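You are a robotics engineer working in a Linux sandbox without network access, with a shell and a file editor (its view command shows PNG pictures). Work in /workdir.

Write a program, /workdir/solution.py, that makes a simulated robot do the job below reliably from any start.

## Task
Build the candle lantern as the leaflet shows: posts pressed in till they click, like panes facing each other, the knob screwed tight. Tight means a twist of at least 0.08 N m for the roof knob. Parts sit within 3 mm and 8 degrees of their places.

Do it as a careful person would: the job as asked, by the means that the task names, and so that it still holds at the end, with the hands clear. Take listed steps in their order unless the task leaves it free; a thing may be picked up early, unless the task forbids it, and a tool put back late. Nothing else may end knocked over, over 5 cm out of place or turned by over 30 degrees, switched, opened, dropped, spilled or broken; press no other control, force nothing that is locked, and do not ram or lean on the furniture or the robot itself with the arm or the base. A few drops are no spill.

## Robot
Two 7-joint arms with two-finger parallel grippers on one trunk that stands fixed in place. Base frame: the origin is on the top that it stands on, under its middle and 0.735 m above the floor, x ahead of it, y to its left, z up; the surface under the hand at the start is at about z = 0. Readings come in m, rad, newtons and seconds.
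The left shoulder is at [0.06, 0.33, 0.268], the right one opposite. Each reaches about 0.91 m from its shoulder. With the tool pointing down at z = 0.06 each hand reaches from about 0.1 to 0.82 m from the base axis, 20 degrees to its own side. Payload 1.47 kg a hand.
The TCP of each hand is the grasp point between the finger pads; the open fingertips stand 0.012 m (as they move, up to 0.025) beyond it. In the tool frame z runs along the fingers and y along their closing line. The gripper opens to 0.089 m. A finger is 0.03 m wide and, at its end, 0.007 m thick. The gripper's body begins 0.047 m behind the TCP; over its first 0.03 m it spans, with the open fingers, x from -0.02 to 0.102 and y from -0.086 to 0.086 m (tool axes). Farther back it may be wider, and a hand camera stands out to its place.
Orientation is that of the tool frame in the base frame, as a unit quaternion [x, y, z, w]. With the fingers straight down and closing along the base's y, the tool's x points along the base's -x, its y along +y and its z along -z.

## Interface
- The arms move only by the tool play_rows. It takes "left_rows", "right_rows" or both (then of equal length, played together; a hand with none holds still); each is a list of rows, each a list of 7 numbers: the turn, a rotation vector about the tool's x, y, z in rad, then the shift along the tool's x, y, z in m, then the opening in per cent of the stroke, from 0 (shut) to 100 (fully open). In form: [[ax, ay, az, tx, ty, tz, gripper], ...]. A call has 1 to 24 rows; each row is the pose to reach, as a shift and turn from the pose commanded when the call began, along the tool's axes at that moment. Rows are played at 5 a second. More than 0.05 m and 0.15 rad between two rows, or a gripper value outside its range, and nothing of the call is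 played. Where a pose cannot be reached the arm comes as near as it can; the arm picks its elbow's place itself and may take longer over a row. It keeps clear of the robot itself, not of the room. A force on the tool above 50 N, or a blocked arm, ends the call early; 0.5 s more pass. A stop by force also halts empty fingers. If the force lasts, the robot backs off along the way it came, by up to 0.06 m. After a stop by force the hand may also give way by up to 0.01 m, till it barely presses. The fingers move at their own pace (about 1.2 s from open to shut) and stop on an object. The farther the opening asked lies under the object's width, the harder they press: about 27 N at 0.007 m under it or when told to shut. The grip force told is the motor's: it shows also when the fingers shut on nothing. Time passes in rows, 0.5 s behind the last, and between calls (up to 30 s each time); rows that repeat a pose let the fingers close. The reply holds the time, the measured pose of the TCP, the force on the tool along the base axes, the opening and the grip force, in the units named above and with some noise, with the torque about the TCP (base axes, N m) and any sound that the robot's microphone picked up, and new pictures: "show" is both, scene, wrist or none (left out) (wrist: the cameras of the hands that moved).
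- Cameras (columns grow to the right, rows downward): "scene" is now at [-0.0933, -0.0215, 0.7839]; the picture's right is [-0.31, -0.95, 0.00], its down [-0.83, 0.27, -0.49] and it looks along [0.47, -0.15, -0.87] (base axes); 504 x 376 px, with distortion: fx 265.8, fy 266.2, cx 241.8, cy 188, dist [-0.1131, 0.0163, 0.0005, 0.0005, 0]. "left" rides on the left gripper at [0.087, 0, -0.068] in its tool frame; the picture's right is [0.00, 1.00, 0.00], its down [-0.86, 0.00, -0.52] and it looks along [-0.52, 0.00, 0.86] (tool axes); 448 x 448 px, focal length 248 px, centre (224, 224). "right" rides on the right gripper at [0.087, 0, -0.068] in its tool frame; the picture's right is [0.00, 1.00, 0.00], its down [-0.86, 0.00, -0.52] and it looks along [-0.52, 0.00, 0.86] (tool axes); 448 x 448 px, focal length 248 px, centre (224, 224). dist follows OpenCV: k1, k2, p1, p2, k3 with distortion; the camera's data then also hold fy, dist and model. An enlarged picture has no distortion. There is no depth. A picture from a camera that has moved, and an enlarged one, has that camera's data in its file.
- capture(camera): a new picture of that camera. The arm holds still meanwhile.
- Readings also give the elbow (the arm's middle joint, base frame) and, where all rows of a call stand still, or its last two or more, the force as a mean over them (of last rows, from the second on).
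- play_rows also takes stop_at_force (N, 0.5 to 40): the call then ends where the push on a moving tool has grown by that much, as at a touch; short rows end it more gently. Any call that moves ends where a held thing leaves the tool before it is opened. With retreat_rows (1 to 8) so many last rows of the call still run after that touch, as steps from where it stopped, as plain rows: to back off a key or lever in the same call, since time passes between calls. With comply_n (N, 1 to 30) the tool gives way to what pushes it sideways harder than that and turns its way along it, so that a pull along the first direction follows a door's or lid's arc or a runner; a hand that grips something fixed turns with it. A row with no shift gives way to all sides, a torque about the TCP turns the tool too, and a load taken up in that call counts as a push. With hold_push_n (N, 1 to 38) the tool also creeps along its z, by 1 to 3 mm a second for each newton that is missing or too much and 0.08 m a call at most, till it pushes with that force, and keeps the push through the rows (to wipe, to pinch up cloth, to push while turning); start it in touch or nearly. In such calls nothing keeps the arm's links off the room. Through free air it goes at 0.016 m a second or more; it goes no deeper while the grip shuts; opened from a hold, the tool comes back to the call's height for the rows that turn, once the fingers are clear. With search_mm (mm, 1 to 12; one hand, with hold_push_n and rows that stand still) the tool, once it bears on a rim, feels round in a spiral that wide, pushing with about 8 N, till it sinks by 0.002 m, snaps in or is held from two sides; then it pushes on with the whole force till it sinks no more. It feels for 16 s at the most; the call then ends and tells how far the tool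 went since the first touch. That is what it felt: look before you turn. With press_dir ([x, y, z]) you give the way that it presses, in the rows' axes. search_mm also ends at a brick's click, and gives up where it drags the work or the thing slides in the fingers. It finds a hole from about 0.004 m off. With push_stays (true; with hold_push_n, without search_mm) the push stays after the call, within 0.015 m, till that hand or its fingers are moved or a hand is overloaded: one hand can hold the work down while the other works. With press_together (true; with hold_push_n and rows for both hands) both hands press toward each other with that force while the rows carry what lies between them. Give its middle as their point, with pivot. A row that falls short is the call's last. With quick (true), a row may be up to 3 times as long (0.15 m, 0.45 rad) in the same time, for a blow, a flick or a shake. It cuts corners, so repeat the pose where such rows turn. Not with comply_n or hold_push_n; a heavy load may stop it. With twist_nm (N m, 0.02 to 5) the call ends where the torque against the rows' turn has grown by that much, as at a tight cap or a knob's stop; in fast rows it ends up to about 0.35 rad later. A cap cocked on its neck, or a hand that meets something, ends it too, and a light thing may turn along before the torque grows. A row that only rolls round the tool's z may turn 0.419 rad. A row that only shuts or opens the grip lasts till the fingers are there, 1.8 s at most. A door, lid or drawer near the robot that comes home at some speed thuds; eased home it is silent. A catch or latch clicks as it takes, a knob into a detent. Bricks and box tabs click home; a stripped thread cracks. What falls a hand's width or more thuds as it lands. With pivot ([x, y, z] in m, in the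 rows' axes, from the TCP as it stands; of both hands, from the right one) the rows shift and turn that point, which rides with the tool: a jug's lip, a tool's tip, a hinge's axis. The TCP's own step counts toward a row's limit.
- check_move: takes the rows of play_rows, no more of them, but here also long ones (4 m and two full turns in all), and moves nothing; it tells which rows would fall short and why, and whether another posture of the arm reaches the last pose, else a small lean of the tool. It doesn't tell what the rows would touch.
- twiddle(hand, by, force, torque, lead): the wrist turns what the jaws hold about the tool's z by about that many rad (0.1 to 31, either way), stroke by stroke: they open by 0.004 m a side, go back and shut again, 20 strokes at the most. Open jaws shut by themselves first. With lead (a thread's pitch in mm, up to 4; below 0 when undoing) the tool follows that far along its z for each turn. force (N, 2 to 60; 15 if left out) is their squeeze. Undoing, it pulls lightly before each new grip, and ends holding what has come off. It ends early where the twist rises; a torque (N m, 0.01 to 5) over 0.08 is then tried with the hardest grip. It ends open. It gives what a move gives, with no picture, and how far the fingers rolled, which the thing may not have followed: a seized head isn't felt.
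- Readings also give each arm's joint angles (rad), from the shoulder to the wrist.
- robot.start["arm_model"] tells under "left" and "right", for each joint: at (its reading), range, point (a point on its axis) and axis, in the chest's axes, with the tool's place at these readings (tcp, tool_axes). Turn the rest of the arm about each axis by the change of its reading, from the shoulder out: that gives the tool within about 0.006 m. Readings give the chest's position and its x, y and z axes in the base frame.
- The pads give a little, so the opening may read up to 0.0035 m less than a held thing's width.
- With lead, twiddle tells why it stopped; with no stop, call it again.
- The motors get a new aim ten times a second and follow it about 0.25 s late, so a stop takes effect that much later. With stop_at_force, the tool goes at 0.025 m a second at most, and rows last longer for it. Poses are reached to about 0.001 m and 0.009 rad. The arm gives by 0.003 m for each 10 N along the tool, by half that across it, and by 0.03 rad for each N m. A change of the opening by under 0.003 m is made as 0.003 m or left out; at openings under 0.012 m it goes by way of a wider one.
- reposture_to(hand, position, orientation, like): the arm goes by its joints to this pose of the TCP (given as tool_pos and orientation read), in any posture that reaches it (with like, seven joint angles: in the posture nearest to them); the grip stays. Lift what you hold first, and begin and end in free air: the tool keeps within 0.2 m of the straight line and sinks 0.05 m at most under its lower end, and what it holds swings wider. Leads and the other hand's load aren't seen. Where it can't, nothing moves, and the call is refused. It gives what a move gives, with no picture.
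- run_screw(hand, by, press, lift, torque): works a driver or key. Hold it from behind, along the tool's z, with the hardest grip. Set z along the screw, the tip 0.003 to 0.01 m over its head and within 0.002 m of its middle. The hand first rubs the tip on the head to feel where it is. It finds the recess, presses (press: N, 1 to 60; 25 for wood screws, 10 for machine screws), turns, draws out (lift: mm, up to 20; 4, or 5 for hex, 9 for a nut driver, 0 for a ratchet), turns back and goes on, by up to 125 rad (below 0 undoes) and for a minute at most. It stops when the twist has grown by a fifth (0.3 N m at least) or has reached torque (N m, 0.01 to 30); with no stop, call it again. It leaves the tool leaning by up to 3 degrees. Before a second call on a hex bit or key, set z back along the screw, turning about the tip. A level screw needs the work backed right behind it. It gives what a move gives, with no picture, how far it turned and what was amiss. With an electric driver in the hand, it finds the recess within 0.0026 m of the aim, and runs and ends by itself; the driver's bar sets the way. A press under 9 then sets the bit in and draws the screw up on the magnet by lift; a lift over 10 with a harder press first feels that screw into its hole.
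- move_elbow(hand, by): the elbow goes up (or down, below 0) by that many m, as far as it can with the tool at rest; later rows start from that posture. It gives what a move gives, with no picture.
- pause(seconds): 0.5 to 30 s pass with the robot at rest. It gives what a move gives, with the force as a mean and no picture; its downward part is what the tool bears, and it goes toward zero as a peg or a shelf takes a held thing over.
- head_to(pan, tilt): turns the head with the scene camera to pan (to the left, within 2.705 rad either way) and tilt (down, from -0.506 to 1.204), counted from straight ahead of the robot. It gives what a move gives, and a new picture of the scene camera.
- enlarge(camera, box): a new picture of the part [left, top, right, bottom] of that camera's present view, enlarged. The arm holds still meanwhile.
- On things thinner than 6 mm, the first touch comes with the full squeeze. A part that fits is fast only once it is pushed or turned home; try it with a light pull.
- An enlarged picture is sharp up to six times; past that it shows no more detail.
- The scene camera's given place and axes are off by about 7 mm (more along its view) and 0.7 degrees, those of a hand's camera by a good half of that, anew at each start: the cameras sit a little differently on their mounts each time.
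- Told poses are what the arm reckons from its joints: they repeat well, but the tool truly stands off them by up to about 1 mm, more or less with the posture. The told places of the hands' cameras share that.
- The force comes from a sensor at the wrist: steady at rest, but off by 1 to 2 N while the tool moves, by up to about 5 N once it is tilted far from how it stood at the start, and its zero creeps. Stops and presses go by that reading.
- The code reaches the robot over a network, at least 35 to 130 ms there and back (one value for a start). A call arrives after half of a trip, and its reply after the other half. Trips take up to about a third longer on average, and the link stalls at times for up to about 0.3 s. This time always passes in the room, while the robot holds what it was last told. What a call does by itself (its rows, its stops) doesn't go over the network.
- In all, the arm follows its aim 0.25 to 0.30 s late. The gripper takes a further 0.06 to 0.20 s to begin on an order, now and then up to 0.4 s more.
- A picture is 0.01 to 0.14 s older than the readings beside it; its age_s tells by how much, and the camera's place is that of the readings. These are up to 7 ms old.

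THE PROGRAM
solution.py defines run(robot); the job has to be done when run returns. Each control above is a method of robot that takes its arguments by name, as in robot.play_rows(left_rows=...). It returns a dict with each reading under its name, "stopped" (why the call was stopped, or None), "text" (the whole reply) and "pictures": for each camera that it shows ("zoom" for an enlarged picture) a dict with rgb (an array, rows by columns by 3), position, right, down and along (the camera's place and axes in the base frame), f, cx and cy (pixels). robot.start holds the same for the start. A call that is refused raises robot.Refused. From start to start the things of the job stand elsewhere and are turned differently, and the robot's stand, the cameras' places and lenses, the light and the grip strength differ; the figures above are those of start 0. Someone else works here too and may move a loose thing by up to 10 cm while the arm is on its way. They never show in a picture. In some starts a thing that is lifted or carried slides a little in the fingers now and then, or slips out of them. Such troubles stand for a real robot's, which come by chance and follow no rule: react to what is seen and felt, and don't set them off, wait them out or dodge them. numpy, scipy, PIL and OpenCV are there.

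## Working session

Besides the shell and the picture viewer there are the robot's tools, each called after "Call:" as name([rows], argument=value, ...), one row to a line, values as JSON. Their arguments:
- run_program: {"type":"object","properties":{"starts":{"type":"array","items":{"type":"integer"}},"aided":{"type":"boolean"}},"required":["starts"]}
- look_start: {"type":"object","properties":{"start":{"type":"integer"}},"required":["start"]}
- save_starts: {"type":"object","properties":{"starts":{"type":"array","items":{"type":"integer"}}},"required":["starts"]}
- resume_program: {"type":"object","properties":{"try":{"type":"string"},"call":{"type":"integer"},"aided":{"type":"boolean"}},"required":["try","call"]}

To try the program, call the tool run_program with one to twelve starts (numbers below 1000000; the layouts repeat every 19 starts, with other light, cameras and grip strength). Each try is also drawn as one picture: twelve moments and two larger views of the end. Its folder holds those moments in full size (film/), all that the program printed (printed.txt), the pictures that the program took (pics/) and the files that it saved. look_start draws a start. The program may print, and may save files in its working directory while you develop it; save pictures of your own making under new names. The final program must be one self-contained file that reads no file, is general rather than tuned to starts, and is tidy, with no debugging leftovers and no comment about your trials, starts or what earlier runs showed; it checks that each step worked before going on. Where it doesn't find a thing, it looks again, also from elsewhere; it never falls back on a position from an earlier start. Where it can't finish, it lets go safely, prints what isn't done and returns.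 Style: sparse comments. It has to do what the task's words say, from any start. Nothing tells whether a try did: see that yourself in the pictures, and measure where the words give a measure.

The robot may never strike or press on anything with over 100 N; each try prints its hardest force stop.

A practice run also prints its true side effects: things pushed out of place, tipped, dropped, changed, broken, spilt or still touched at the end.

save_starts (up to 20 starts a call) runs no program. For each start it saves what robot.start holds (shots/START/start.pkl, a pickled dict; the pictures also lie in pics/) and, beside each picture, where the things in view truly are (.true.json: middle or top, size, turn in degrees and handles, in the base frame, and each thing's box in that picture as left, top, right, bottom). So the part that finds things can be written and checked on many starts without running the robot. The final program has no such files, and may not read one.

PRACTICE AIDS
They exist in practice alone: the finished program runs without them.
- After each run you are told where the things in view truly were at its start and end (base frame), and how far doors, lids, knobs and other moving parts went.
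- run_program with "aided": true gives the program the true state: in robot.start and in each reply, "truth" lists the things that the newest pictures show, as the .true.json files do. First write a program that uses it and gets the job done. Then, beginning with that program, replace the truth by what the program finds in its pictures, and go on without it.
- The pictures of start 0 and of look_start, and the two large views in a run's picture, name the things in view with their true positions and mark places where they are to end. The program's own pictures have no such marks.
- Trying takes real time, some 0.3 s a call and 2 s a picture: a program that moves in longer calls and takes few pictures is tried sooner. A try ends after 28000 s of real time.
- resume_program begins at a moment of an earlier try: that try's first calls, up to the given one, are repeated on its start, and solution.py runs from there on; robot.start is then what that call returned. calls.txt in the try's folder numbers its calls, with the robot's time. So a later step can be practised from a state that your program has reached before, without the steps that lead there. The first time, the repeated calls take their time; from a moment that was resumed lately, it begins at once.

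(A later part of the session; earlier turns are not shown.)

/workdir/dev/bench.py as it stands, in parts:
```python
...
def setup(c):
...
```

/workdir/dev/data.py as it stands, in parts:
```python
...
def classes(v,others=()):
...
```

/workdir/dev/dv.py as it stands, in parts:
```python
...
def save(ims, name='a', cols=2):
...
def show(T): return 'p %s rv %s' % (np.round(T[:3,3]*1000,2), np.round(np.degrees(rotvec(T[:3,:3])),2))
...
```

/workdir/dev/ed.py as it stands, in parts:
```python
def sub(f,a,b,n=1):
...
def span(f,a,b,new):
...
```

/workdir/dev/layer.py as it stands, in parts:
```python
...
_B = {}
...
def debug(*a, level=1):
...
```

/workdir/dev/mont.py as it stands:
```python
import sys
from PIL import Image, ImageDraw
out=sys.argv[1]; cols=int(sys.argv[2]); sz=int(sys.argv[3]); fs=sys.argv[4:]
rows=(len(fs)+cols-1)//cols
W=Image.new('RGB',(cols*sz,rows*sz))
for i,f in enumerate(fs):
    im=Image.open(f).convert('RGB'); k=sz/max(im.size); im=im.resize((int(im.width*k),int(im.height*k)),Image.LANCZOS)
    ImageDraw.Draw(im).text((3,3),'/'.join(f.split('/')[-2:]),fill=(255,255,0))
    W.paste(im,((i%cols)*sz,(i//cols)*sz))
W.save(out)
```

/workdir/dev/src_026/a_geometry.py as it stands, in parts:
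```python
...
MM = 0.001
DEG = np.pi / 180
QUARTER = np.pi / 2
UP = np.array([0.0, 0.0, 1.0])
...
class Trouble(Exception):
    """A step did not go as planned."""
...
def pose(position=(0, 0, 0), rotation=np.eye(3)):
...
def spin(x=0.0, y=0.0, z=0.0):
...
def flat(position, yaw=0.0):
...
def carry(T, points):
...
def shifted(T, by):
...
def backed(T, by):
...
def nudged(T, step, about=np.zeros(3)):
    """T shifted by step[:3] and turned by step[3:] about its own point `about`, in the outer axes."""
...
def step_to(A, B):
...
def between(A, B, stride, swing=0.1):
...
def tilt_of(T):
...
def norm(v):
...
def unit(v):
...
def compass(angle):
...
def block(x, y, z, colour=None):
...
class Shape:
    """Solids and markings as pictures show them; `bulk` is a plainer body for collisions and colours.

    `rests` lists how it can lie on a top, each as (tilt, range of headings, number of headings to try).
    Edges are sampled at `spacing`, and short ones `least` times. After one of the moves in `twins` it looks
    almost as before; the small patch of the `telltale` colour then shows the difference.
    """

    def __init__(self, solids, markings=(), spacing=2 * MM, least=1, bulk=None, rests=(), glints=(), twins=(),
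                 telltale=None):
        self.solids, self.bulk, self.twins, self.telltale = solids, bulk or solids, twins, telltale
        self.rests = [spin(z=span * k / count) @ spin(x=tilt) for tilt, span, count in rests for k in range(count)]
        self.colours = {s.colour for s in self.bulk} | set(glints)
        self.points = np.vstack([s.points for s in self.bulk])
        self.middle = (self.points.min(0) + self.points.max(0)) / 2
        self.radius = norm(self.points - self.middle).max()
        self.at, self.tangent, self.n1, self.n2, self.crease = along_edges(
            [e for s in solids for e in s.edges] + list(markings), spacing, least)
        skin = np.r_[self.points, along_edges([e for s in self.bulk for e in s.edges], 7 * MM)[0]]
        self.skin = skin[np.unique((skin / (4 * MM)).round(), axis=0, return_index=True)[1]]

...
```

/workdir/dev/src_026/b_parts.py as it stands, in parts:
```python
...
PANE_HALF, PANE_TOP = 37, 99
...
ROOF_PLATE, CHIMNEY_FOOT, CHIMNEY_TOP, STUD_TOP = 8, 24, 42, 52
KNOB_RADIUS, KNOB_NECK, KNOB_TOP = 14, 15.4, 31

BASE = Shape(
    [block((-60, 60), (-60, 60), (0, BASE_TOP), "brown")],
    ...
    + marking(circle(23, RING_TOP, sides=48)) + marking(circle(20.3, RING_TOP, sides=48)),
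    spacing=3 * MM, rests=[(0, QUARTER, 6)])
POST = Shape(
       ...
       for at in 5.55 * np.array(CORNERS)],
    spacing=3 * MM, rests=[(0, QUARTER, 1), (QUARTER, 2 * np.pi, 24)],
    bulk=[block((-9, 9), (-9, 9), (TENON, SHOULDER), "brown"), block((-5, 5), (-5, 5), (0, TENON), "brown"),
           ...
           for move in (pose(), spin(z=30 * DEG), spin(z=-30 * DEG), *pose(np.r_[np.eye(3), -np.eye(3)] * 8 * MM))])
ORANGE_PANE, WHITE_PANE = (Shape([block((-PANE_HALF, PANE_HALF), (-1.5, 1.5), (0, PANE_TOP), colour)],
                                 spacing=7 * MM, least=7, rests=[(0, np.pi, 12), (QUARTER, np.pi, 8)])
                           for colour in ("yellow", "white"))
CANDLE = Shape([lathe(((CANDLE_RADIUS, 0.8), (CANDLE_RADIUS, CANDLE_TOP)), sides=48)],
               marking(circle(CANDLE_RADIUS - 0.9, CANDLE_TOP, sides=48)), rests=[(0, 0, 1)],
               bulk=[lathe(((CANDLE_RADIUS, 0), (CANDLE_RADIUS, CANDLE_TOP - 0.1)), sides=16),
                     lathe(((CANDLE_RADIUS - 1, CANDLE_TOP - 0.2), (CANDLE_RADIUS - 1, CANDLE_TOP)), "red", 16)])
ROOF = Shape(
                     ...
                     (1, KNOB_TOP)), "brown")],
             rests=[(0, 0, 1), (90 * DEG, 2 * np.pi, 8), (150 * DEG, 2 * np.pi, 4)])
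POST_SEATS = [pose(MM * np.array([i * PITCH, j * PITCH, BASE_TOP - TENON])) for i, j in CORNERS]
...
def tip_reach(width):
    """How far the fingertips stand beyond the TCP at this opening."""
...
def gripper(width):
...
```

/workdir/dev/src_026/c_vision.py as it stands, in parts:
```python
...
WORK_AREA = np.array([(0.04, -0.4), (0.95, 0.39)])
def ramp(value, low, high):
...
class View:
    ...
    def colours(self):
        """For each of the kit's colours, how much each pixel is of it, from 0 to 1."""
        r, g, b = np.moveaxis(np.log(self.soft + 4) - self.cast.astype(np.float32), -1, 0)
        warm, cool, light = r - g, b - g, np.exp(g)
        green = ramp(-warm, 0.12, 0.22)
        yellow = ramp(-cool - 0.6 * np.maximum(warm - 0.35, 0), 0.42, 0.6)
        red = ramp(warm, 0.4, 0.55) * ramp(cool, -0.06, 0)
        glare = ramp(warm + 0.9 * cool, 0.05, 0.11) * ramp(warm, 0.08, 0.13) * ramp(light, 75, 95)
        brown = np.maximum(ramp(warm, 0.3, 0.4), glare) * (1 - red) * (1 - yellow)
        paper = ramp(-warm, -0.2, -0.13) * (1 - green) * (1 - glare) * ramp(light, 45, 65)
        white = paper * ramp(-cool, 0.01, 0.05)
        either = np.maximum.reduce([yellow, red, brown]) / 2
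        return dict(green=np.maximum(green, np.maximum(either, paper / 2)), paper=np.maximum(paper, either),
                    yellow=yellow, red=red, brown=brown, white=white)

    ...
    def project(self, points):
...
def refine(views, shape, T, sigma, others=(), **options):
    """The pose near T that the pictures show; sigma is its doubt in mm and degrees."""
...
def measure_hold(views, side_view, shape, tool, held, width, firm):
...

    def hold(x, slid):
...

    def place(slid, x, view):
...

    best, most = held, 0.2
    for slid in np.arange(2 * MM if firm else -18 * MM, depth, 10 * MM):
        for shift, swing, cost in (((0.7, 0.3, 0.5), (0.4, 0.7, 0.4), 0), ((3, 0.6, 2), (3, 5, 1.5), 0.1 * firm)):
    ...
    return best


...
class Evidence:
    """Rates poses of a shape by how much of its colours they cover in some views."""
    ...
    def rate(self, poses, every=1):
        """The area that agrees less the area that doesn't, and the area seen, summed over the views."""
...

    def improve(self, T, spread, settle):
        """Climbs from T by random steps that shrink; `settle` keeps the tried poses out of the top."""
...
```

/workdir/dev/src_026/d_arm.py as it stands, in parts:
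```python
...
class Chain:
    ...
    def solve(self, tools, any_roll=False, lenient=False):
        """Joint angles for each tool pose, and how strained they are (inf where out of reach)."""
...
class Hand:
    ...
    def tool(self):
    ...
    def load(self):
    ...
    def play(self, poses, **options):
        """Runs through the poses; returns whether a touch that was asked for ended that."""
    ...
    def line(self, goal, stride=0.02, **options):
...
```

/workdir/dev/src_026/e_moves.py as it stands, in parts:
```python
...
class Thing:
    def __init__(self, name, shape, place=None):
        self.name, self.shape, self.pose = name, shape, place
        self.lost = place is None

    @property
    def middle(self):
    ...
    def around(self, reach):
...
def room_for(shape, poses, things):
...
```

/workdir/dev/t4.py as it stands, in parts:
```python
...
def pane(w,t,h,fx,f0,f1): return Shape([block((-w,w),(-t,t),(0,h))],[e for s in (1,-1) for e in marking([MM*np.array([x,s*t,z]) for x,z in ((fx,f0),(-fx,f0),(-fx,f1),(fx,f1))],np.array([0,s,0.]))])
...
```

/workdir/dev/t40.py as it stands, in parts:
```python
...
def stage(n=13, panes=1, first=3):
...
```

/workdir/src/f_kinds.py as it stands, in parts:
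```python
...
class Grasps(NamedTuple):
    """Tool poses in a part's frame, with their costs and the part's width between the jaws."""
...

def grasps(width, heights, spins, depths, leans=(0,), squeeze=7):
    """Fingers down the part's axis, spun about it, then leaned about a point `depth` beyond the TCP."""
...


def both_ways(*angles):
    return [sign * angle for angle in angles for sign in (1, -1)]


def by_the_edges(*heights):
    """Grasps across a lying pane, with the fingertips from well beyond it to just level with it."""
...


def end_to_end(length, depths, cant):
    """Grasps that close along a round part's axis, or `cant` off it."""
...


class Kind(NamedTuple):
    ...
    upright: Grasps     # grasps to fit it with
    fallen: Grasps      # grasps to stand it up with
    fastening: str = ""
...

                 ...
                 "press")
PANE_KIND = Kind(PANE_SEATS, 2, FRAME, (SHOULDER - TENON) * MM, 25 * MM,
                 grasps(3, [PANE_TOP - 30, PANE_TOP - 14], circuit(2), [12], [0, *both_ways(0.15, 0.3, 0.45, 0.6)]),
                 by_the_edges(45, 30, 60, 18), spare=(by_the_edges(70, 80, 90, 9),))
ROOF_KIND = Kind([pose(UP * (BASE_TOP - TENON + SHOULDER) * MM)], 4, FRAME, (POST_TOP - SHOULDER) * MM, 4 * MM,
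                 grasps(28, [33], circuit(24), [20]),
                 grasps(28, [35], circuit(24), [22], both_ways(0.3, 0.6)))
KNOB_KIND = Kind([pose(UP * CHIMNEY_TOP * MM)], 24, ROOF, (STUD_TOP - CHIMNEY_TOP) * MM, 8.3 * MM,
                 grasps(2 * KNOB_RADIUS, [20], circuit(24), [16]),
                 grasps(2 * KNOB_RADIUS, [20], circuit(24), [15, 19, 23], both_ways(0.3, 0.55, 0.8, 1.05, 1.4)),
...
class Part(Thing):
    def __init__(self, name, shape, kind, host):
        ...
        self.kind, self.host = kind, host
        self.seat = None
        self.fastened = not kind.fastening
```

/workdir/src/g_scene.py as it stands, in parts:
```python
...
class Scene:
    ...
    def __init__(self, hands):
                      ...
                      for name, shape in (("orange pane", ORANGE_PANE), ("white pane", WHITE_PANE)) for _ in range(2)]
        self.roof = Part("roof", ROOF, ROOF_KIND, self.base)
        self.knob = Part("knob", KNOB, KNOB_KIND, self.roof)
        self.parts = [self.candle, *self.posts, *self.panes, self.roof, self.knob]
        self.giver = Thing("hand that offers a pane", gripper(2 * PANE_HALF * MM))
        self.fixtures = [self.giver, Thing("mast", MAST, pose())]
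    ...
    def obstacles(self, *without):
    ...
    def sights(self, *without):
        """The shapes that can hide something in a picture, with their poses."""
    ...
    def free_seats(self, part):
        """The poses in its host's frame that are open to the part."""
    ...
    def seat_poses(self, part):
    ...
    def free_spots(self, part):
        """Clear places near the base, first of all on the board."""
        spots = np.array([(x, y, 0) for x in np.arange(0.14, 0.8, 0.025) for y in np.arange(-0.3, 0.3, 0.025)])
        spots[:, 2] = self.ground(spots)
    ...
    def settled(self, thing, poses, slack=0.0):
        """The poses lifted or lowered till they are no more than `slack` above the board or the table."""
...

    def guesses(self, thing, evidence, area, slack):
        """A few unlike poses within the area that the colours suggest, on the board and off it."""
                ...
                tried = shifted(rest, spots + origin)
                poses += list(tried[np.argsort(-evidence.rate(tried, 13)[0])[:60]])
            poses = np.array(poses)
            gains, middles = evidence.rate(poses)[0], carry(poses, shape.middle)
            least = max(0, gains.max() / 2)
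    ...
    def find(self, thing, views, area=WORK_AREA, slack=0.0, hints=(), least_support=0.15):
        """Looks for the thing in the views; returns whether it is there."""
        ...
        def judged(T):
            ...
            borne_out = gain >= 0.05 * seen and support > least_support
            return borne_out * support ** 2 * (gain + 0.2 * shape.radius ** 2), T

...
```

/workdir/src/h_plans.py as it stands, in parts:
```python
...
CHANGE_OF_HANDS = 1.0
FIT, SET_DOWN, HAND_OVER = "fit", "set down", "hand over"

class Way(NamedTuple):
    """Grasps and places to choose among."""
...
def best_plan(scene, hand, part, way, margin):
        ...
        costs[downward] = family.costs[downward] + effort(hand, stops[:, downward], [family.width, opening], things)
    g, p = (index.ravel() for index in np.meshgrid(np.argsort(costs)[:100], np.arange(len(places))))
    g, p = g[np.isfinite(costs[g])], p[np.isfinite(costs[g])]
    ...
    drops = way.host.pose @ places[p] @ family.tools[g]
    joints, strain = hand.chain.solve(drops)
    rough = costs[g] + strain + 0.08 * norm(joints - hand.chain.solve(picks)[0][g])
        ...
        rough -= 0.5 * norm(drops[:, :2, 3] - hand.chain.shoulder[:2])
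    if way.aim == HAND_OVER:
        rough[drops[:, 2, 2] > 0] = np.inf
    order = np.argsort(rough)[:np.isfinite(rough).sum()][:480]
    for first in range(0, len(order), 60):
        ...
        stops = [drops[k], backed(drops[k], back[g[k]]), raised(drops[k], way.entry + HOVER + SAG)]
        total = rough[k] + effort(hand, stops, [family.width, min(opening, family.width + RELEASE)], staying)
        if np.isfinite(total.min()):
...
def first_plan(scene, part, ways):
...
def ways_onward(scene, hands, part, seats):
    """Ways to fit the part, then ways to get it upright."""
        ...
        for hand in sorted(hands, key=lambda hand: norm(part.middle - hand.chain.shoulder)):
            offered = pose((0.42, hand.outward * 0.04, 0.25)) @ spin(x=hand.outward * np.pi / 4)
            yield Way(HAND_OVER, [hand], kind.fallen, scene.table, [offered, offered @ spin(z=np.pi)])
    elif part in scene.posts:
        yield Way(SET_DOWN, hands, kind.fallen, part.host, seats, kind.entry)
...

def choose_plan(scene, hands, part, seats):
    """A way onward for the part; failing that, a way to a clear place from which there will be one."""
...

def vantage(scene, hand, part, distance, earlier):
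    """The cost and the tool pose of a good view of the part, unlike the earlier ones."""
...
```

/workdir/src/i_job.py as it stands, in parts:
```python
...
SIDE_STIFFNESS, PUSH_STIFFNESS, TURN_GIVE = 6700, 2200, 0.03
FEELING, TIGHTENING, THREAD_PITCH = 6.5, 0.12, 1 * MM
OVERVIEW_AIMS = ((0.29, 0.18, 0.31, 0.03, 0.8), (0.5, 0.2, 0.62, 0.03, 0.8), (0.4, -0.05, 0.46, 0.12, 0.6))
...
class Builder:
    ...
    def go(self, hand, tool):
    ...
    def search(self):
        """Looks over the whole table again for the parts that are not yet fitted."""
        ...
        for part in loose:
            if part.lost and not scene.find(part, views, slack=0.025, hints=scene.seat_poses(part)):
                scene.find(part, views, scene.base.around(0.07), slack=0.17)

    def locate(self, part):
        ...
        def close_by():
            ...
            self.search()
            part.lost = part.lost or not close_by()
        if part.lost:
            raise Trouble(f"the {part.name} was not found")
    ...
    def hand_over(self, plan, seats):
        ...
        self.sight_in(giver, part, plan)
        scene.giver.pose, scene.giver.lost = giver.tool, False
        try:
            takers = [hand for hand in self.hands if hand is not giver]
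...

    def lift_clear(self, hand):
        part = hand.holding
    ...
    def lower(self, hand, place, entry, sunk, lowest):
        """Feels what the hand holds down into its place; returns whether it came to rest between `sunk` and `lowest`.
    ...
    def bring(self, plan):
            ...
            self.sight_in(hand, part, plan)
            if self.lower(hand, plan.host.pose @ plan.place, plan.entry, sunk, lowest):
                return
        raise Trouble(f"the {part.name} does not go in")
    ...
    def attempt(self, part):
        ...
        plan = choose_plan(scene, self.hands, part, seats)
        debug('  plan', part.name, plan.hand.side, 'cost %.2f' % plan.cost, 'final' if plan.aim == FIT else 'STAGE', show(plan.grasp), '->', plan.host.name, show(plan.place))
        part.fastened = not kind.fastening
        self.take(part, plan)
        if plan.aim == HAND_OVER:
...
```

View /workdir/v/a.png

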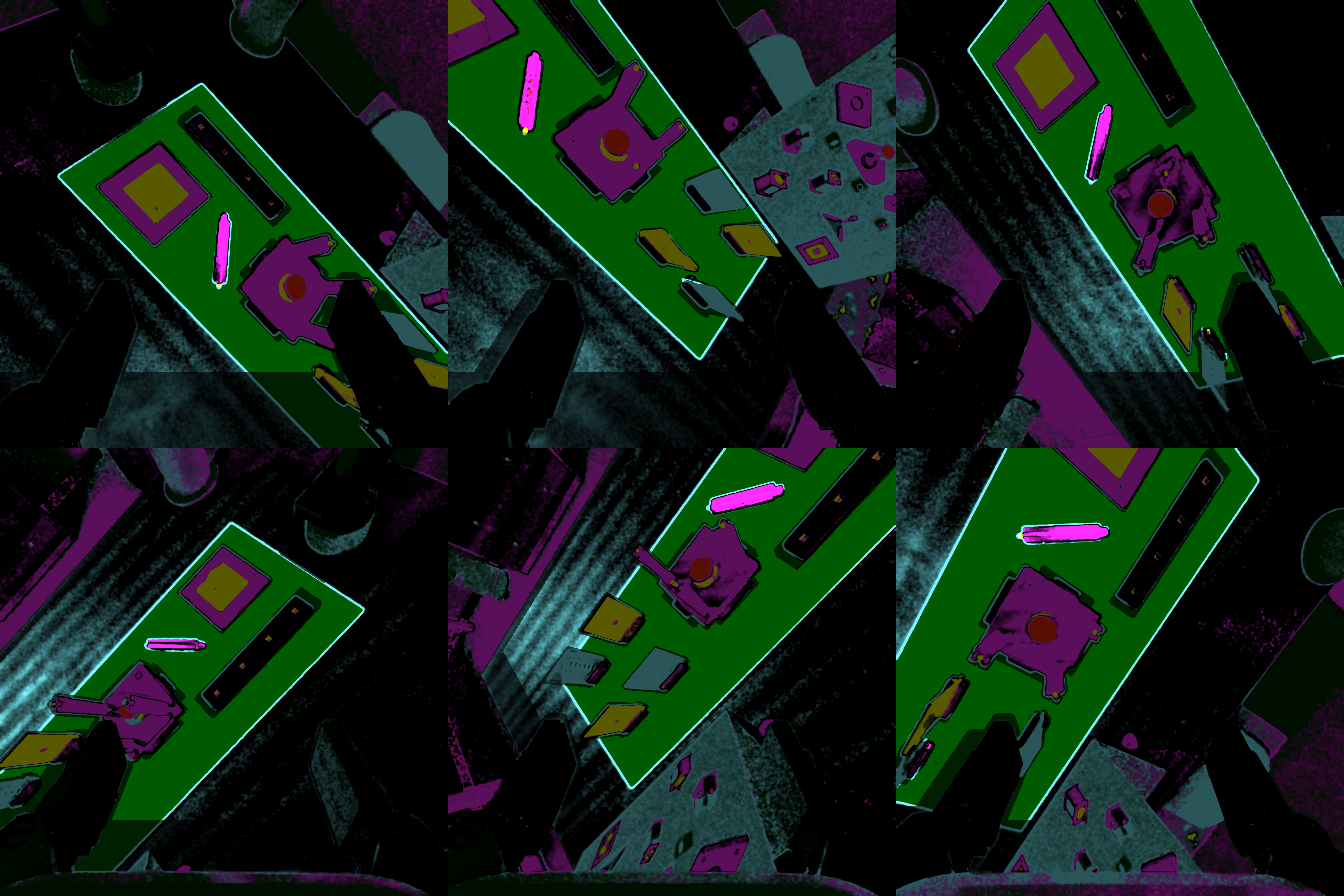

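```bash
cd /workdir/dev && python3 - <<'E'
from bench import *
C=pickle.load(open('cases.pkl','rb')); c=[c for c in C if c['name']=='post'][0]
b,part,V=setup(c); sc=b.scene
E=Evidence(V,POST,sc.sights(part))
for T in sc.guesses(part,E,WORK_AREA,0.025): print(show(T),np.ravel(E.rate(T[None]))*1e6)
for r in POST.rests[1:]:
    T=shifted(r,c['true']-carry(r,POST.middle)); g=E.rate(T[None])
    if g[0][0]>-1e-3: print('rest',show(T),np.ravel(g)*1e6,np.ravel(E.rate(T[None],13))*1e6)
print(c['true'], [(p.lost,p.seat is not None,p.middle.round(3)) for p in sc.posts])
print(E.layer[::13],E.normals[::13].round().sum(0),len(E.layer),E.layer.mean())
E
```

```text
p [335.  55.  18.] rv [ 69.28 -69.28 -69.28] [475.4062 475.4062]
p [160.  50.  18.] rv [69.28 69.28 69.28] [384.7466 384.7466]
p [220.  50.  18.] rv [69.28 69.28 69.28] [353.5746 353.5746]
p [275.  50.  18.] rv [ 69.28 -69.28 -69.28] [269.2282 269.2282]
rest p [293.77 -26.87  18.  ] rv [84.92 35.18 35.18] [  566.6204 14523.3573] [-4762.3957 16103.6451]
rest p [ 378.63 -111.73   18.  ] rv [  41.77 -100.84 -100.84] [ -286.0243 14819.2636] [-2571.379  15452.7128]
[ 0.3362 -0.0693  0.018 ] [(False, True, array([0.418, 0.012, 0.077])), (False, True, array([0.502, 0.012, 0.077])), (False, True, array([ 0.502, -0.072,  0.077])), (True, False, array([0.16 , 0.055, 0.071]))]
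[0 0 0 0 0 0 0 0 0 0 0 0 0 0 0 0 0 0 0 0 0 0 0 0 0 1 1 1 1 1] [2. 1. 1.] 382 0.1518324607329843
```

```bash
cd /workdir/dev && cat > b1.py <<'E'
import sys
from bench import *
from multiprocessing import Pool
_B['level']=0
def one(c):
    b,part,V=setup(c); sc=b.scene; t=time.time()
    part.rested=part.before
    b.overview=lambda h:V
    b.search()
    e=norm(part.middle-c['true'])*1000; tl=np.degrees(tilt_of(part.pose)); dt=abs(tl-c['tilt'])
    if 'orange' in part.name: dt=min(dt,abs(180-tl-c['tilt']))
    return c['run'][9:],c['after'],c['name'],part.lost,round(e),round(tl),c['tilt'],round(dt),round(time.time()-t),c['true'].round(3)
if __name__=='__main__':
    C=pickle.load(open('cases.pkl','rb'))
    if len(sys.argv)>1: C=[c for c in C if any(a in c['name'] or a==c['run'][9:]+c['after'] for a in sys.argv[1:])]
    with Pool(2) as p: R=p.map(one,C,1)
    bad=[r for r in R if r[3] or r[4]>8 or r[7]>15]
    for r in bad: print(*r)
    print(len(R)-len(bad),'of',len(R),'mean s',np.mean([r[8] for r in R]).round())
E
export OMP_NUM_THREADS=1 OPENBLAS_NUM_THREADS=1
python3 - <<'E'
from ed import *
sub('a_geometry.py','each as (tilt, range of headings, number of headings to try)','each as (attitude, range of headings, number of headings to try)')
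sub('a_geometry.py','[spin(z=span * k / count) @ spin(x=tilt) for tilt, span, count in rests for k in range(count)]','[spin(z=span * k / count) @ attitude for attitude, span, count in rests for k in range(count)]')
import re
f='/workdir/src/b_parts.py'; 
for f in ('/workdir/src/a_geometry.py','/workdir/src/b_parts.py'):
    s=open(f).read()
    s=s.replace('rests=[(0, ','rests=[(UPRIGHT, ').replace('(QUARTER, 2 * np.pi, 24)]','(LYING, 2 * np.pi, 25)]').replace('(90 * DEG, 2 * np.pi, 8), (150 * DEG, 2 * np.pi, 4)','(LYING, 2 * np.pi, 8), (spin(x=150 * DEG), 2 * np.pi, 4)')
    s=s.replace('KNOB_RADIUS, KNOB_NECK, KNOB_TOP = 14, 15.4, 31\n','KNOB_RADIUS, KNOB_NECK, KNOB_TOP = 14, 15.4, 31\nUPRIGHT, LYING, ON_EDGE = spin(), spin(x=QUARTER), spin(y=QUARTER)\n')
    if 'ORANGE_PANE, WHITE_PANE = ' in s:
        i=s.index('ORANGE_PANE, WHITE_PANE = '); j=s.index('CANDLE = Shape')
        s=s[:i]+'''ORANGE_PANE, WHITE_PANE = (
    Shape([block((-PANE_HALF, PANE_HALF), (-1.5, 1.5), (0, PANE_TOP), colour)], spacing=7 * MM, least=7,
          rests=[(UPRIGHT, np.pi, 10), (LYING, np.pi, 6), (ON_EDGE, np.pi, 10)],
          twins=[nudged(pose(), np.r_[0, 0, 0, turned], UP * PANE_TOP / 2 * MM)
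                 for turned in ((0, QUARTER, 0), (0, 0.5, 0), (0, -0.5, 0))])
    for colour in ("yellow", "white"))
'''+s[j:]
    open(f,'w').write(s)
sub('c_vision.py','''    def improve(self''','''    def promise(self, poses, every=1):
        """A rating that forgives much, for poses that are only roughly right."""
        gain, seen = self.rate(poses, every)
        return gain + 0.45 * seen

    def improve(self''')
sub('g_scene.py','-evidence.rate(tried, 13)[0]','-evidence.promise(tried, 13)')
sub('g_scene.py','gains, middles = evidence.rate(poses)[0],','gains, middles = evidence.promise(poses),')
E
timeout 570 python3 b1.py
```

```text
Traceback (most recent call last):
  File "/workdir/dev/b1.py", line 4, in <module>
    _B['level']=0
    ^^
NameError: name '_B' is not defined
```

```bash
cd /workdir/dev && sed -i "s/^_B\['level'\]=0/import dv; dv._B['level']=0/" b1.py && export OMP_NUM_THREADS=1 OPENBLAS_NUM_THREADS=1 && timeout 570 python3 b1.py
```

```text
200 k070 white pane False 162 90 0 90 8 [ 0.418 -0.028  0.079]
200 k084 knob False 2 76 96 20 11 [ 0.283 -0.213  0.014]
204 k047 knob False 4 1 180 179 13 [0.345 0.172 0.016]
205 k039 white pane False 11 2 3 1 8 [ 0.737 -0.092  0.058]
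206 k046 orange pane False 303 4 90 86 13 [ 0.46  -0.094  0.046]
38 of 43 mean s 14.0
```

```bash
cd /workdir/dev && export OMP_NUM_THREADS=1 OPENBLAS_NUM_THREADS=1 && python3 - <<'E'
from bench import *
import dv; dv._B['level']=0
C=pickle.load(open('cases.pkl','rb'))
for c in C:
    if c['run'][9:]+c['after']=='200k070': c['true'],c['tilt']=np.array([.734,-.083,.058]),10; c0=c
    if c['run'][9:]+c['after']=='206k046': c['true'],c['tilt']=np.array([.734,.037,.058]),2
pickle.dump(C,open('cases.pkl','wb'))
b,part,V=setup(c0); sc=b.scene
def crop(im,v):
    u=v.project(c0['true']).astype(int).clip(60,388); return cv2.resize(im[u[1]-60:u[1]+60,u[0]-60:u[0]+60],None,fx=2,fy=2)
save([crop(v.rgb,v) for v in V]+[crop(classes(v,sc.sights(part)),v) for v in V],cols=6)
E=Evidence(V,WHITE_PANE,sc.sights(part))
for T in sc.guesses(part,E,WORK_AREA,0.025): print(carry(T,part.shape.middle).round(3),round(np.degrees(tilt_of(T))),(np.ravel(E.rate(T[None]))*1e6).round())
T=E.improve(part.before,(.01,.01,.003,.2,.2,.2),lambda p:sc.settled(part,p,.025)); print('true',show(T),(np.ravel(E.rate(T[None]))*1e6).round(),refine(V,WHITE_PANE,T,[5,5,2,4,4,4],sc.sights(part))[1])
E
```

```text
[ 0.496 -0.178  0.057] 90 [10853. 15510.]
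[ 0.41  -0.19   0.057] 90 [ 9378. 18666.]
[ 0.41 -0.19  0.07] 0 [ 9118. 18496.]
[ 0.509 -0.178  0.07 ] 0 [10805. 14695.]
[ 0.496 -0.166  0.066] 90 [10661. 15865.]
[ 0.496 -0.166  0.078] 0 [10731. 15312.]
[ 0.447 -0.166  0.078] 0 [ 9387. 17061.]
[ 0.546 -0.166  0.066] 90 [10161. 14722.]
true p [732.3  -86.46  20.4 ] rv [2.02 1.5  2.05] [9278. 9607.] 0.3468278646469116
```

View /workdir/v/a.png

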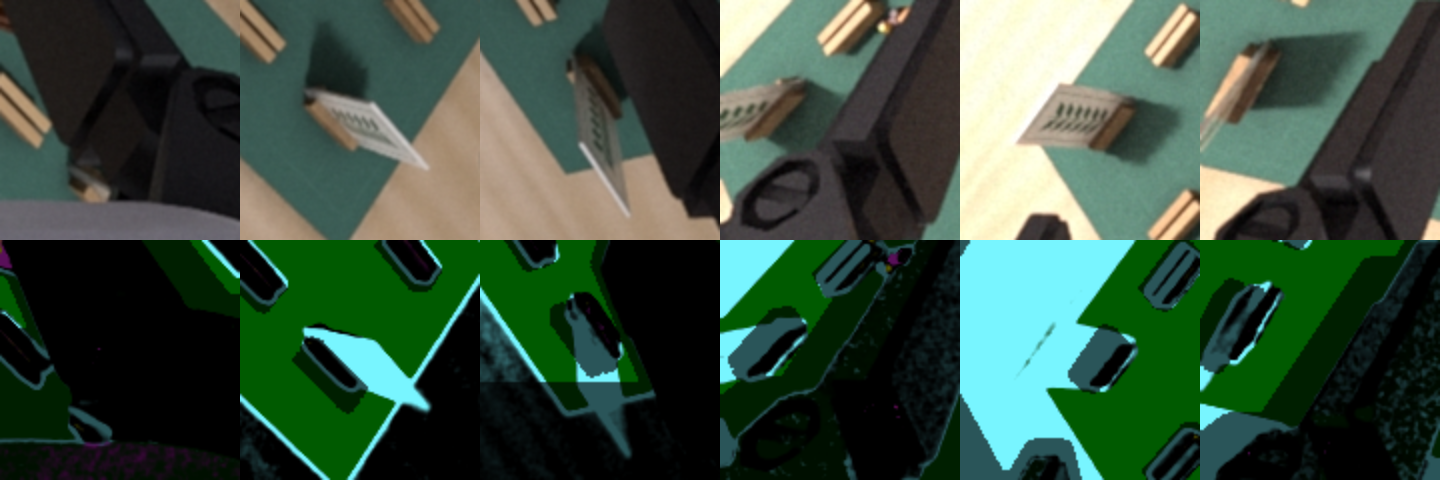

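```bash
cd /workdir && R=runs/028_start204; python3 dev/mont.py v/m.png 5 300 $(ls $R/k0{48,49,51,52,53,57,58,60,61,64}*.jpg); awk '/DROP knob/{f=1} f&&/ plan |gripped|in hand|lowered|TROUBLE/{print; n++} n==19{exit}' $R/log.txt | sed -e 's/  */ /g' | cut -c11-150
```

```text
TROUBLE DROP knob [0.33 0.22 0.25]
plan knob left cost 8.13 STAGE p [-10.5 -8.8 -1.4] rv [ -44.5 -16.2 -134. ] -> table p [190. -50.1 40. ] rv [-76.2 162.9 0.7]
gripped 0.0277 16.7 [ 0.7 -0.9 0.6 0.12 0.07 -0.06]
in hand None [-0.02 -0.58 -0.93 -2.32 0.82 1.25 -2.98 0. 0. ] support 0.41 0.41
lowered [-0.2 -0.25 1.79 0.26 -0.15 -0.3 ] [-0.7 2.1 6.1 -0.04 0.06 -0.01] 
plan knob left cost 7.89 STAGE p [10.5 -8.8 -1.4] rv [-12.8 -35.2 -38.6] -> table p [190.1 -50.1 40. ] rv [-125.6 128.8 0.8]
gripped 0.0281 16.3 [ 0.7 0.4 -0.6 0.01 0.12 0.06]
in hand None [ -3.62 -0.56 0.21 -3.5 -2.25 1.1 -23.14 0. 0. ] support 0.51 0.49
TROUBLE the left arm was stopped: stopped in row 1 (left hand): the force on the tool passed its limit at 61 N (the readings are from after 
in hand None [-2.9 0.27 -0.14 -4.06 -2.23 0.32 -2.16 0. 0. ] support 0.45 0.45
in hand None [ 0.32 0.07 0.7 -0.71 -1.77 -0.07 6.8 0. 0. ] support 0.29 0.29
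in hand None [ 3.71 -1.46 0.11 2.18 -2.17 1.68 21.16 0. 0. ] support 0.47 0.45
lowered [ 0.17 -0.77 -0.66 -0.35 -0.04 -0.19] [-1. 0.8 7.2 0.14 0.04 0. ] 
plan knob left cost 7.91 STAGE p [-10.5 -8.8 -1.4] rv [ -44.5 -16.2 -134. ] -> table p [190.1 -50. 40. ] rv [ 86.9 -157.5 -0.4]
gripped 0.0281 17.0 [ 0.3 -1. -0.8 0.05 0.13 -0.07]
in hand None [-1.13 -0.19 0.05 -0.83 -0.6 0.43 0.26 0. 0. ] support 0.40 0.40
lowered [-0.5 -0.35 0.32 0.03 0.26 -0.21] [-1.1 2.3 7.7 0.05 0.14 -0.07] 
plan knob left cost 7.96 STAGE p [ -0. -13.8 -1.4] rv [-28.8 -28.8 -86.6] -> table p [190.1 -49.9 40. ] rv [ 137.6 -115.3 -0. ]
gripped 0.0277 16.2 [ 0.7 -0.8 -0.6 0.05 0.16 -0.06]
```

View /workdir/v/m.png

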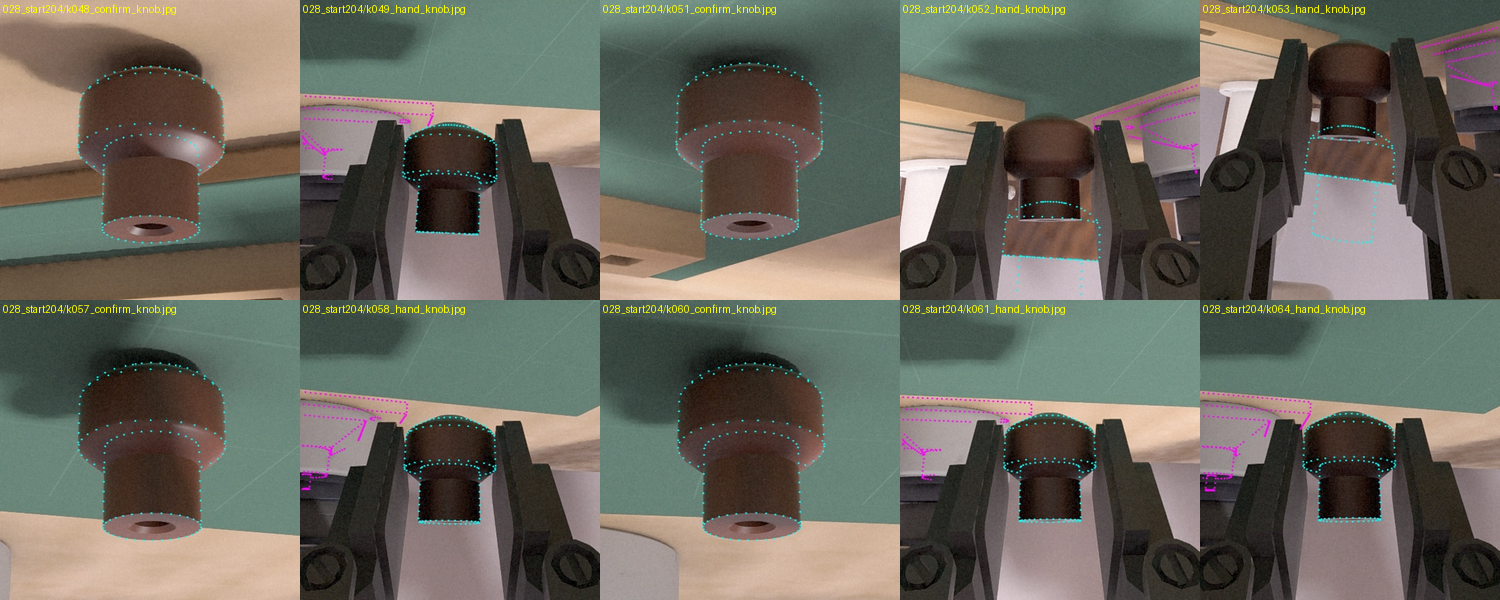

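```bash
cd /workdir/dev && python3 - <<'E'
from ed import *
# vision
sub('c_vision.py','''        white = paper * ramp(-cool, 0.01, 0.05)
''','''        white = paper * ramp(-cool, 0.01, 0.05) * (1 - ramp(self.soft[..., 0], 235, 248) * ramp(-cool, 0.05, 0.09) / 2)
''')
sub('c_vision.py','np.arange(2 * MM if firm else -18 * MM, depth, 10 * MM)','np.arange(-18 * MM if shape is POST and not firm else 2 * MM, max(depth, 3 * MM), 10 * MM)')
# kinds
span('f_kinds.py','def grasps(','def both_ways','''def grasps(width, heights, spins, depths, leans=(0,), squeeze=7, asides=(0,)):
    """Fingers down the part's axis, spun about it, then leaned about a point `depth` beyond the TCP."""
    tools, costs = zip(*[
        (pose((aside * MM, 0, height * MM)) @ spin(z=angle) @ spin(y=np.pi + lean) @ pose(-UP * depth * MM),
         2 * abs(lean) + 0.05 * (depth - depths[0] + abs(aside)) + 0.01 * abs(height - heights[0]))
        for height, angle, depth, lean, aside in itertools.product(heights, spins, depths, leans, asides)])
    return Grasps(np.array(tools), np.array(costs), width * MM, squeeze * MM)


''')
span('f_kinds.py','def by_the_edges','def end_to_end','''def touches(width):
    """Fingertips set on either face of a pane."""
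    tools, costs = zip(*[
        (pose((x * MM, 0, (PANE_TOP / 2 + z) * MM)) @ spin(x=face) @ spin(z=angle) @ pose(-1.5 * MM * UP) @ spin(y=lean)
         @ pose((15 * MM * np.sign(lean), 0, -tip_reach(width * MM))), abs(lean) + 0.01 * np.hypot(x, z))
        for x, z in ((0, 0), (0, 25), (0, -25), (18, 0), (-18, 0)) for face in both_ways(QUARTER)
        for angle in circuit(12) for lean in (0, *both_ways(0.4, 0.8))])
    return Grasps(np.array(tools), np.array(costs), width * MM, 0)


''')
sub('f_kinds.py','''    fallen: Grasps      # grasps to stand it up with''','''    fallen: Grasps      # grasps to stand it up with, or to offer it to the other hand''')
span('f_kinds.py','PANE_KIND = ','ROOF_KIND','''PANE_KIND = Kind(PANE_SEATS, 2, FRAME, (SHOULDER - TENON) * MM, 25 * MM,
                 grasps(3, [PANE_TOP - 30, PANE_TOP - 14], circuit(2), [12], [0, *both_ways(0.15, 0.3, 0.45, 0.6)],
                        asides=(0, -14, 14)),
                 grasps(2 * PANE_HALF, [45, 30, 60, 18, 70, 80, 9, 90], both_ways(QUARTER),
                        tip_reach(2 * PANE_HALF * MM) / MM - np.array([10, 6, 3, 0]), both_ways(QUARTER), squeeze=5))
PANE_ON_EDGE = grasps(3, [40, 50, 25], circuit(2), [20, 30], [*both_ways(1.2, 1.4, QUARTER, 1.9, 2.3, 2.7), np.pi])
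PANE_TOUCHES = touches(10)
''')
sub('f_kinds.py','''        self.seat = None
''','''        self.seat = None
        self.tried, self.vacant = [], []  # tool poses that it was to be taken with; places where it turned out not to be
''')
# scene
sub('g_scene.py','Thing("hand that offers a pane", gripper(2 * PANE_HALF * MM))','Thing("hand that offers a pane", None)')
sub('g_scene.py','np.arange(0.14, 0.8, 0.025) for y','np.arange(0.19, 0.6, 0.025) for y')
sub('g_scene.py','''            gains, middles = evidence.promise(poses), carry(poses, shape.middle)
''','''            gains, middles = evidence.promise(poses) * self.hope(thing, poses), carry(poses, shape.middle)
''')
sub('g_scene.py','''    def guesses(''','''    def hope(self, thing, poses):
        """Below 1 where a close look has missed the thing before."""
        middles = carry(poses, thing.shape.middle)
        return 0.3 ** sum(norm(middles - spot) < 0.04 for spot in thing.vacant)

    def guesses(''')
sub('g_scene.py','return borne_out * support ** 2 * (gain + 0.2 * shape.radius ** 2), T','return borne_out * support ** 2 * (gain + 0.2 * shape.radius ** 2) * self.hope(thing, T), T')
sub('f_kinds.py','''        self.tried, self.vacant = [], []  # tool poses that it was to be taken with; places where it turned out not to be
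''','''        self.tried = []
''')
sub('e_moves.py','''        self.lost = place is None
''','''        self.lost, self.vacant = place is None, []
''')
# plans
sub('h_plans.py','FIT, SET_DOWN, HAND_OVER = "fit", "set down", "hand over"','FIT, SET_DOWN, HAND_OVER, SLIDE = "fit", "set down", "hand over", "slide"')
span('h_plans.py','    g, p = (index.ravel()','    joints, strain = hand.chain.solve(drops)','''    for tool in part.tried:
        costs += 1.5 * (norm(step_to(tool, picks) * [40, 40, 40, 2, 2, 2]) < 1)
    g, p = (index.ravel() for index in np.meshgrid(np.argsort(costs)[:100], np.arange(len(places))))
    drops = way.host.pose @ places[p] @ family.tools[g]
    usable = np.isfinite(costs[g]) & (drops[:, 2, 2] < 0.1)
    if way.aim == HAND_OVER:
        usable &= drops[:, 1, 2] * hand.outward < -0.3
    if not usable.any():
        return None
    g, p, drops = g[usable], p[usable], drops[usable]
''')
sub('h_plans.py','''    if way.aim == HAND_OVER:
        rough[drops[:, 2, 2] > 0] = np.inf
''','')
sub('h_plans.py','''        total = rough[k] + effort''','''        if way.aim == SLIDE:
            stops += [nudged(drops[k], share * step_to(drops[k], picks[g[k]])) for share in (0.2, 0.4, 0.6, 0.8)]
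        total = rough[k] + effort''')
span('h_plans.py','            offered = pose(','    elif part in scene.posts','''            offers = [pose((0.42, hand.outward * 0.04, 0.25)) @ spin(x=hand.outward * tilt) @ spin(z=angle)
                      for tilt, count in ((QUARTER / 2, 4), (QUARTER, 2)) for angle in circuit(count) + QUARTER]
            yield from (Way(HAND_OVER, [hand], family, scene.table, offers) for family in (PANE_ON_EDGE, kind.fallen))
''')
span('h_plans.py','def choose_plan','def vantage','''def plan_from(place, scene, hands, part, seats):
    """The plan that there would be for the part if it lay at that place."""
    here, part.pose = part.pose, place
    plan = first_plan(scene, part, ways_onward(scene, hands, part, seats))
    part.pose = here
    return plan


def plan_removal(scene, hands, part, seats):
    """A plan to lay the part in a clear place from which there is a way onward; an upended knob goes on its side."""
    upended = part is scene.knob and tilt_of(part.pose) > 115 * DEG
    for attitudes in [[spin(x=95 * DEG) @ spin(z=roll) for roll in circuit(9)]] * int(upended) + [[part.pose]]:
        places = [scene.settled(part, flat(spot, angle) @ shifted(attitude, -carry(attitude, part.shape.middle)))
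                  for spot in scene.free_spots(part) for angle in circuit(6) for attitude in attitudes]
        options = []
        for _ in range(1 if upended else 10):
            plan = first_plan(scene, part, [Way(SET_DOWN, hands, family, scene.table, places)
                                            for family in (part.kind.upright, part.kind.fallen, *part.kind.spare)])
            if plan is None:
                break
            onward = plan if upended else plan_from(plan.place, scene, hands, part, seats)
            options += [(plan.cost + onward.cost, plan)] if onward else []
            places = [place for place in places if not np.allclose(place, plan.place)]
        if options:
            return min(options, key=lambda option: option[0])[1]
    return None


def plan_slide(scene, hands, part, seats):
    """A plan to draw a lying pane to a roomier place, if possible to one where it can be taken."""
    shape, things = part.shape, scene.obstacles(part, scene.table, scene.board)
    normal = part.pose[:3, 1] * np.sign(part.pose[2, 1])
    levelling = np.r_[0, 0, 0, unit(np.cross(normal, UP)) * np.arccos(min(1, normal[2]))]
    start = scene.settled(part, nudged(part.pose, levelling, shape.middle))
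    steps = np.array([[*(far * compass(way)), 0, 0, angle] for way in circuit(16) for far in (0.03, 0.06, 0.1, 0.15)
                      for angle in (0, *both_ways(0.3, 0.7))])
    paths = [scene.settled(part, nudged(start, share * steps, shape.middle)) for share in np.linspace(0.125, 1, 8)]
    room, ends = np.array([room_for(shape, poses, things) for poses in paths]), paths[-1]
    reach = np.min([norm(carry(ends, shape.middle) - hand.chain.shoulder) for hand in hands], axis=0)
    costs = (norm(steps[:, :3]) * (4 + 40 * (room < 0).mean(0)) + 0.5 * np.abs(steps[:, 5]) - 25 * room[-1]
             + 15 * np.maximum(0, reach - 0.68))
    costs[np.max(paths, axis=0)[:, 2, 3] > start[2, 3] + MM] = np.inf
    ends = ends[np.argsort(costs)[:min(40, np.isfinite(costs).sum())]]
    useful = (end for end in ends if plan_from(end, scene, hands, part, seats))
    return first_plan(scene, part, (Way(SLIDE, hands, PANE_TOUCHES, scene.table, [end])
                                    for end in itertools.chain(useful, ends[:5])))


def choose_plan(scene, hands, part, seats):
    detour = plan_slide if part in scene.panes else plan_removal
    plan = plan_from(part.pose, scene, hands, part, seats) or detour(scene, hands, part, seats)
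    if plan is None:
        raise Trouble(f"no hand can get at the {part.name}")
    part.tried.append(part.pose @ plan.grasp)
    return plan


''')
# job
sub('i_job.py','''        scene.giver.pose, scene.giver.lost = giver.tool, False
''','''        scene.giver.shape, scene.giver.pose, scene.giver.lost = gripper(giver.width), giver.tool, False
''')
sub('i_job.py','''            if part.lost and not scene.find(part, views, slack=0.025, hints=scene.seat_poses(part)):
                scene.find(part, views, scene.base.around(0.07), slack=0.17)
''','''            areas = [(WORK_AREA, 0.025), (scene.base.around(0.07), 0.17)]
            areas += [] if part.pose is None else [(part.around(0.1), 0.05)]
            for area, slack in areas if part.lost else ():
                scene.find(part, views, area, slack, hints=scene.seat_poses(part) if part.lost else [part.pose])
''')
sub('i_job.py','''            part.lost = part.lost or not close_by()
''','''            if not part.lost and not close_by():
                part.lost = True
                part.vacant.append(part.middle)
''')
sub('i_job.py','''    def lift_clear(''','''    def slide(self, part, plan):
        """Draws a lying pane to the plan's place with the fingertips on top of it."""
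        hand, start, end = plan.hand, part.pose @ plan.grasp, plan.place @ plan.grasp
        hand.opening = plan.width
        self.go(hand, backed(start, plan.run_up))
        hand.line(backed(start, 20 * MM))
        if hand.line(backed(start, -12 * MM), 2 * MM, stop_at_force=3):
            hand.play([hand.tool] * 2 + [*between(hand.tool, end, 4 * MM, 0.04)][:20], hold_push_n=DRAWING,
                      press_dir=(-hand.tool[2, :3]).tolist())
            hand.line(end, 4 * MM, hold_push_n=DRAWING, press_dir=(-hand.tool[2, :3]).tolist())
            debug('   slid', np.round(step_to(hand.tool, end) / ([MM] * 3 + [DEG] * 3), 2), hand.load)
            part.pose = plan.place
        hand.line(backed(hand.tool, plan.run_up), 0.012)

    def lift_clear(''')
sub('i_job.py','FEELING, TIGHTENING, THREAD_PITCH = 6.5, 0.12, 1 * MM','FEELING, DRAWING, TIGHTENING, THREAD_PITCH = 6.5, 5, 0.12, 1 * MM')
sub('i_job.py','''        part.fastened = not kind.fastening
        self.take''','''        if plan.aim == SLIDE:
            self.slide(part, plan)
            return
        part.fastened = not kind.fastening
        self.take''')
sub('i_job.py','''            if self.lower(hand, plan.host.pose @ plan.place, plan.entry, sunk, lowest):
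''','''            doubt = 0 if plan.aim == FIT else max(0, (hand.tool @ (hand.held - taken))[2, 3])
            if self.lower(hand, plan.host.pose @ plan.place, plan.entry + doubt, sunk, lowest):
''')
sub('i_job.py',"'final' if plan.aim == FIT else 'STAGE'","'final' if plan.aim == FIT else 'STAGE ' + plan.aim")
E
cat > t43.py <<'E'
"""does the second hand have a plan for every grasp and offer?"""
from t40 import *
import collections
b=stage(13,3,3); sc=b.scene; part=sc.panes[3]; seats=sc.free_seats(part)
import sys; hi=int(sys.argv[1]); hand=b.hands[hi]; taker=b.hands[1-hi]
for way in list(ways_onward(sc,[hand],part,seats))[1:]:
    res=collections.Counter(); T=way.family.tools
    for gi,g in enumerate(T):
        if way.family is PANE_KIND.fallen and (gi//2)%4 not in (0,): continue
        for pi,p in enumerate(way.places):
            d=p@g
            if d[2,2]>=0.1 or d[1,2]*hand.outward>=-0.3 or not np.isfinite(hand.chain.solve(d[None])[1][0]): continue
            part.pose=p; sc.giver.shape,sc.giver.pose=gripper(way.family.width),d
            pl=best_plan(sc,taker,part,next(ways_onward(sc,[taker],part,seats)),10*MM)
            key=round(g[2,3]*1000) if way.family is PANE_KIND.fallen else round(float(np.arccos(-g[2,2])),1)
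            res[(key,pi,'none' if pl is None else 'ok' if pl.cost<1.5 else 'tight')]+=1
    print(sorted(res.items()))
E
export OMP_NUM_THREADS=1 OPENBLAS_NUM_THREADS=1; (python3 t43.py 0 > /tmp/a.txt & python3 t43.py 1 > /tmp/b.txt; wait); cat /tmp/a.txt /tmp/b.txt | tr -d "'" | sed 's/, /,/g'
```

```text
[((1.2,0,ok),4),((1.2,0,tight),8),((1.2,2,ok),4),((1.2,2,tight),8),((1.4,0,ok),8),((1.4,0,tight),4),((1.4,2,ok),8),((1.4,2,tight),4),((1.6,0,ok),12),((1.6,2,ok),12),((1.9,0,ok),12),((1.9,2,ok),12),((1.9,4,tight),12),((1.9,5,tight),12),((2.3,0,ok),12),((2.3,2,ok),12),((2.3,4,tight),12),((2.3,5,tight),12),((2.7,4,tight),12),((2.7,5,tight),12),((3.1,4,tight),12),((3.1,5,tight),12)]
[((9,1,ok),2),((9,3,ok),2),((18,1,ok),2),((18,3,ok),2),((30,1,ok),2),((30,3,ok),2),((45,1,none),1),((45,1,ok),1),((45,3,none),1),((45,3,ok),1),((60,1,none),1),((60,1,ok),1),((60,3,none),1),((60,3,ok),1),((70,1,none),1),((70,1,ok),1),((70,3,none),1),((70,3,ok),1),((80,1,none),1),((80,1,tight),1),((80,3,none),1),((80,3,tight),1),((90,1,none),2),((90,3,none),2)]
[((1.2,0,ok),4),((1.2,0,tight),8),((1.2,2,ok),4),((1.2,2,tight),8),((1.4,0,ok),8),((1.4,0,tight),4),((1.4,2,ok),8),((1.4,2,tight),4),((1.6,0,ok),10),((1.6,0,tight),2),((1.6,2,ok),10),((1.6,2,tight),2),((1.9,0,ok),12),((1.9,2,ok),12),((1.9,4,tight),12),((1.9,5,tight),12),((2.3,0,ok),12),((2.3,2,ok),12),((2.3,4,tight),12),((2.3,5,tight),12),((2.7,4,tight),12),((2.7,5,tight),12),((3.1,4,tight),12),((3.1,5,tight),12)]
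[((9,1,ok),2),((9,3,ok),2),((18,1,ok),2),((18,3,ok),2),((30,1,ok),2),((30,3,ok),2),((45,1,none),1),((45,1,ok),1),((45,3,none),1),((45,3,ok),1),((60,1,none),1),((60,1,ok),1),((60,3,none),1),((60,3,ok),1),((70,1,none),1),((70,1,ok),1),((70,3,none),1),((70,3,ok),1),((80,1,none),1),((80,1,tight),1),((80,3,none),1),((80,3,tight),1),((90,1,none),2),((90,3,none),2)]
```

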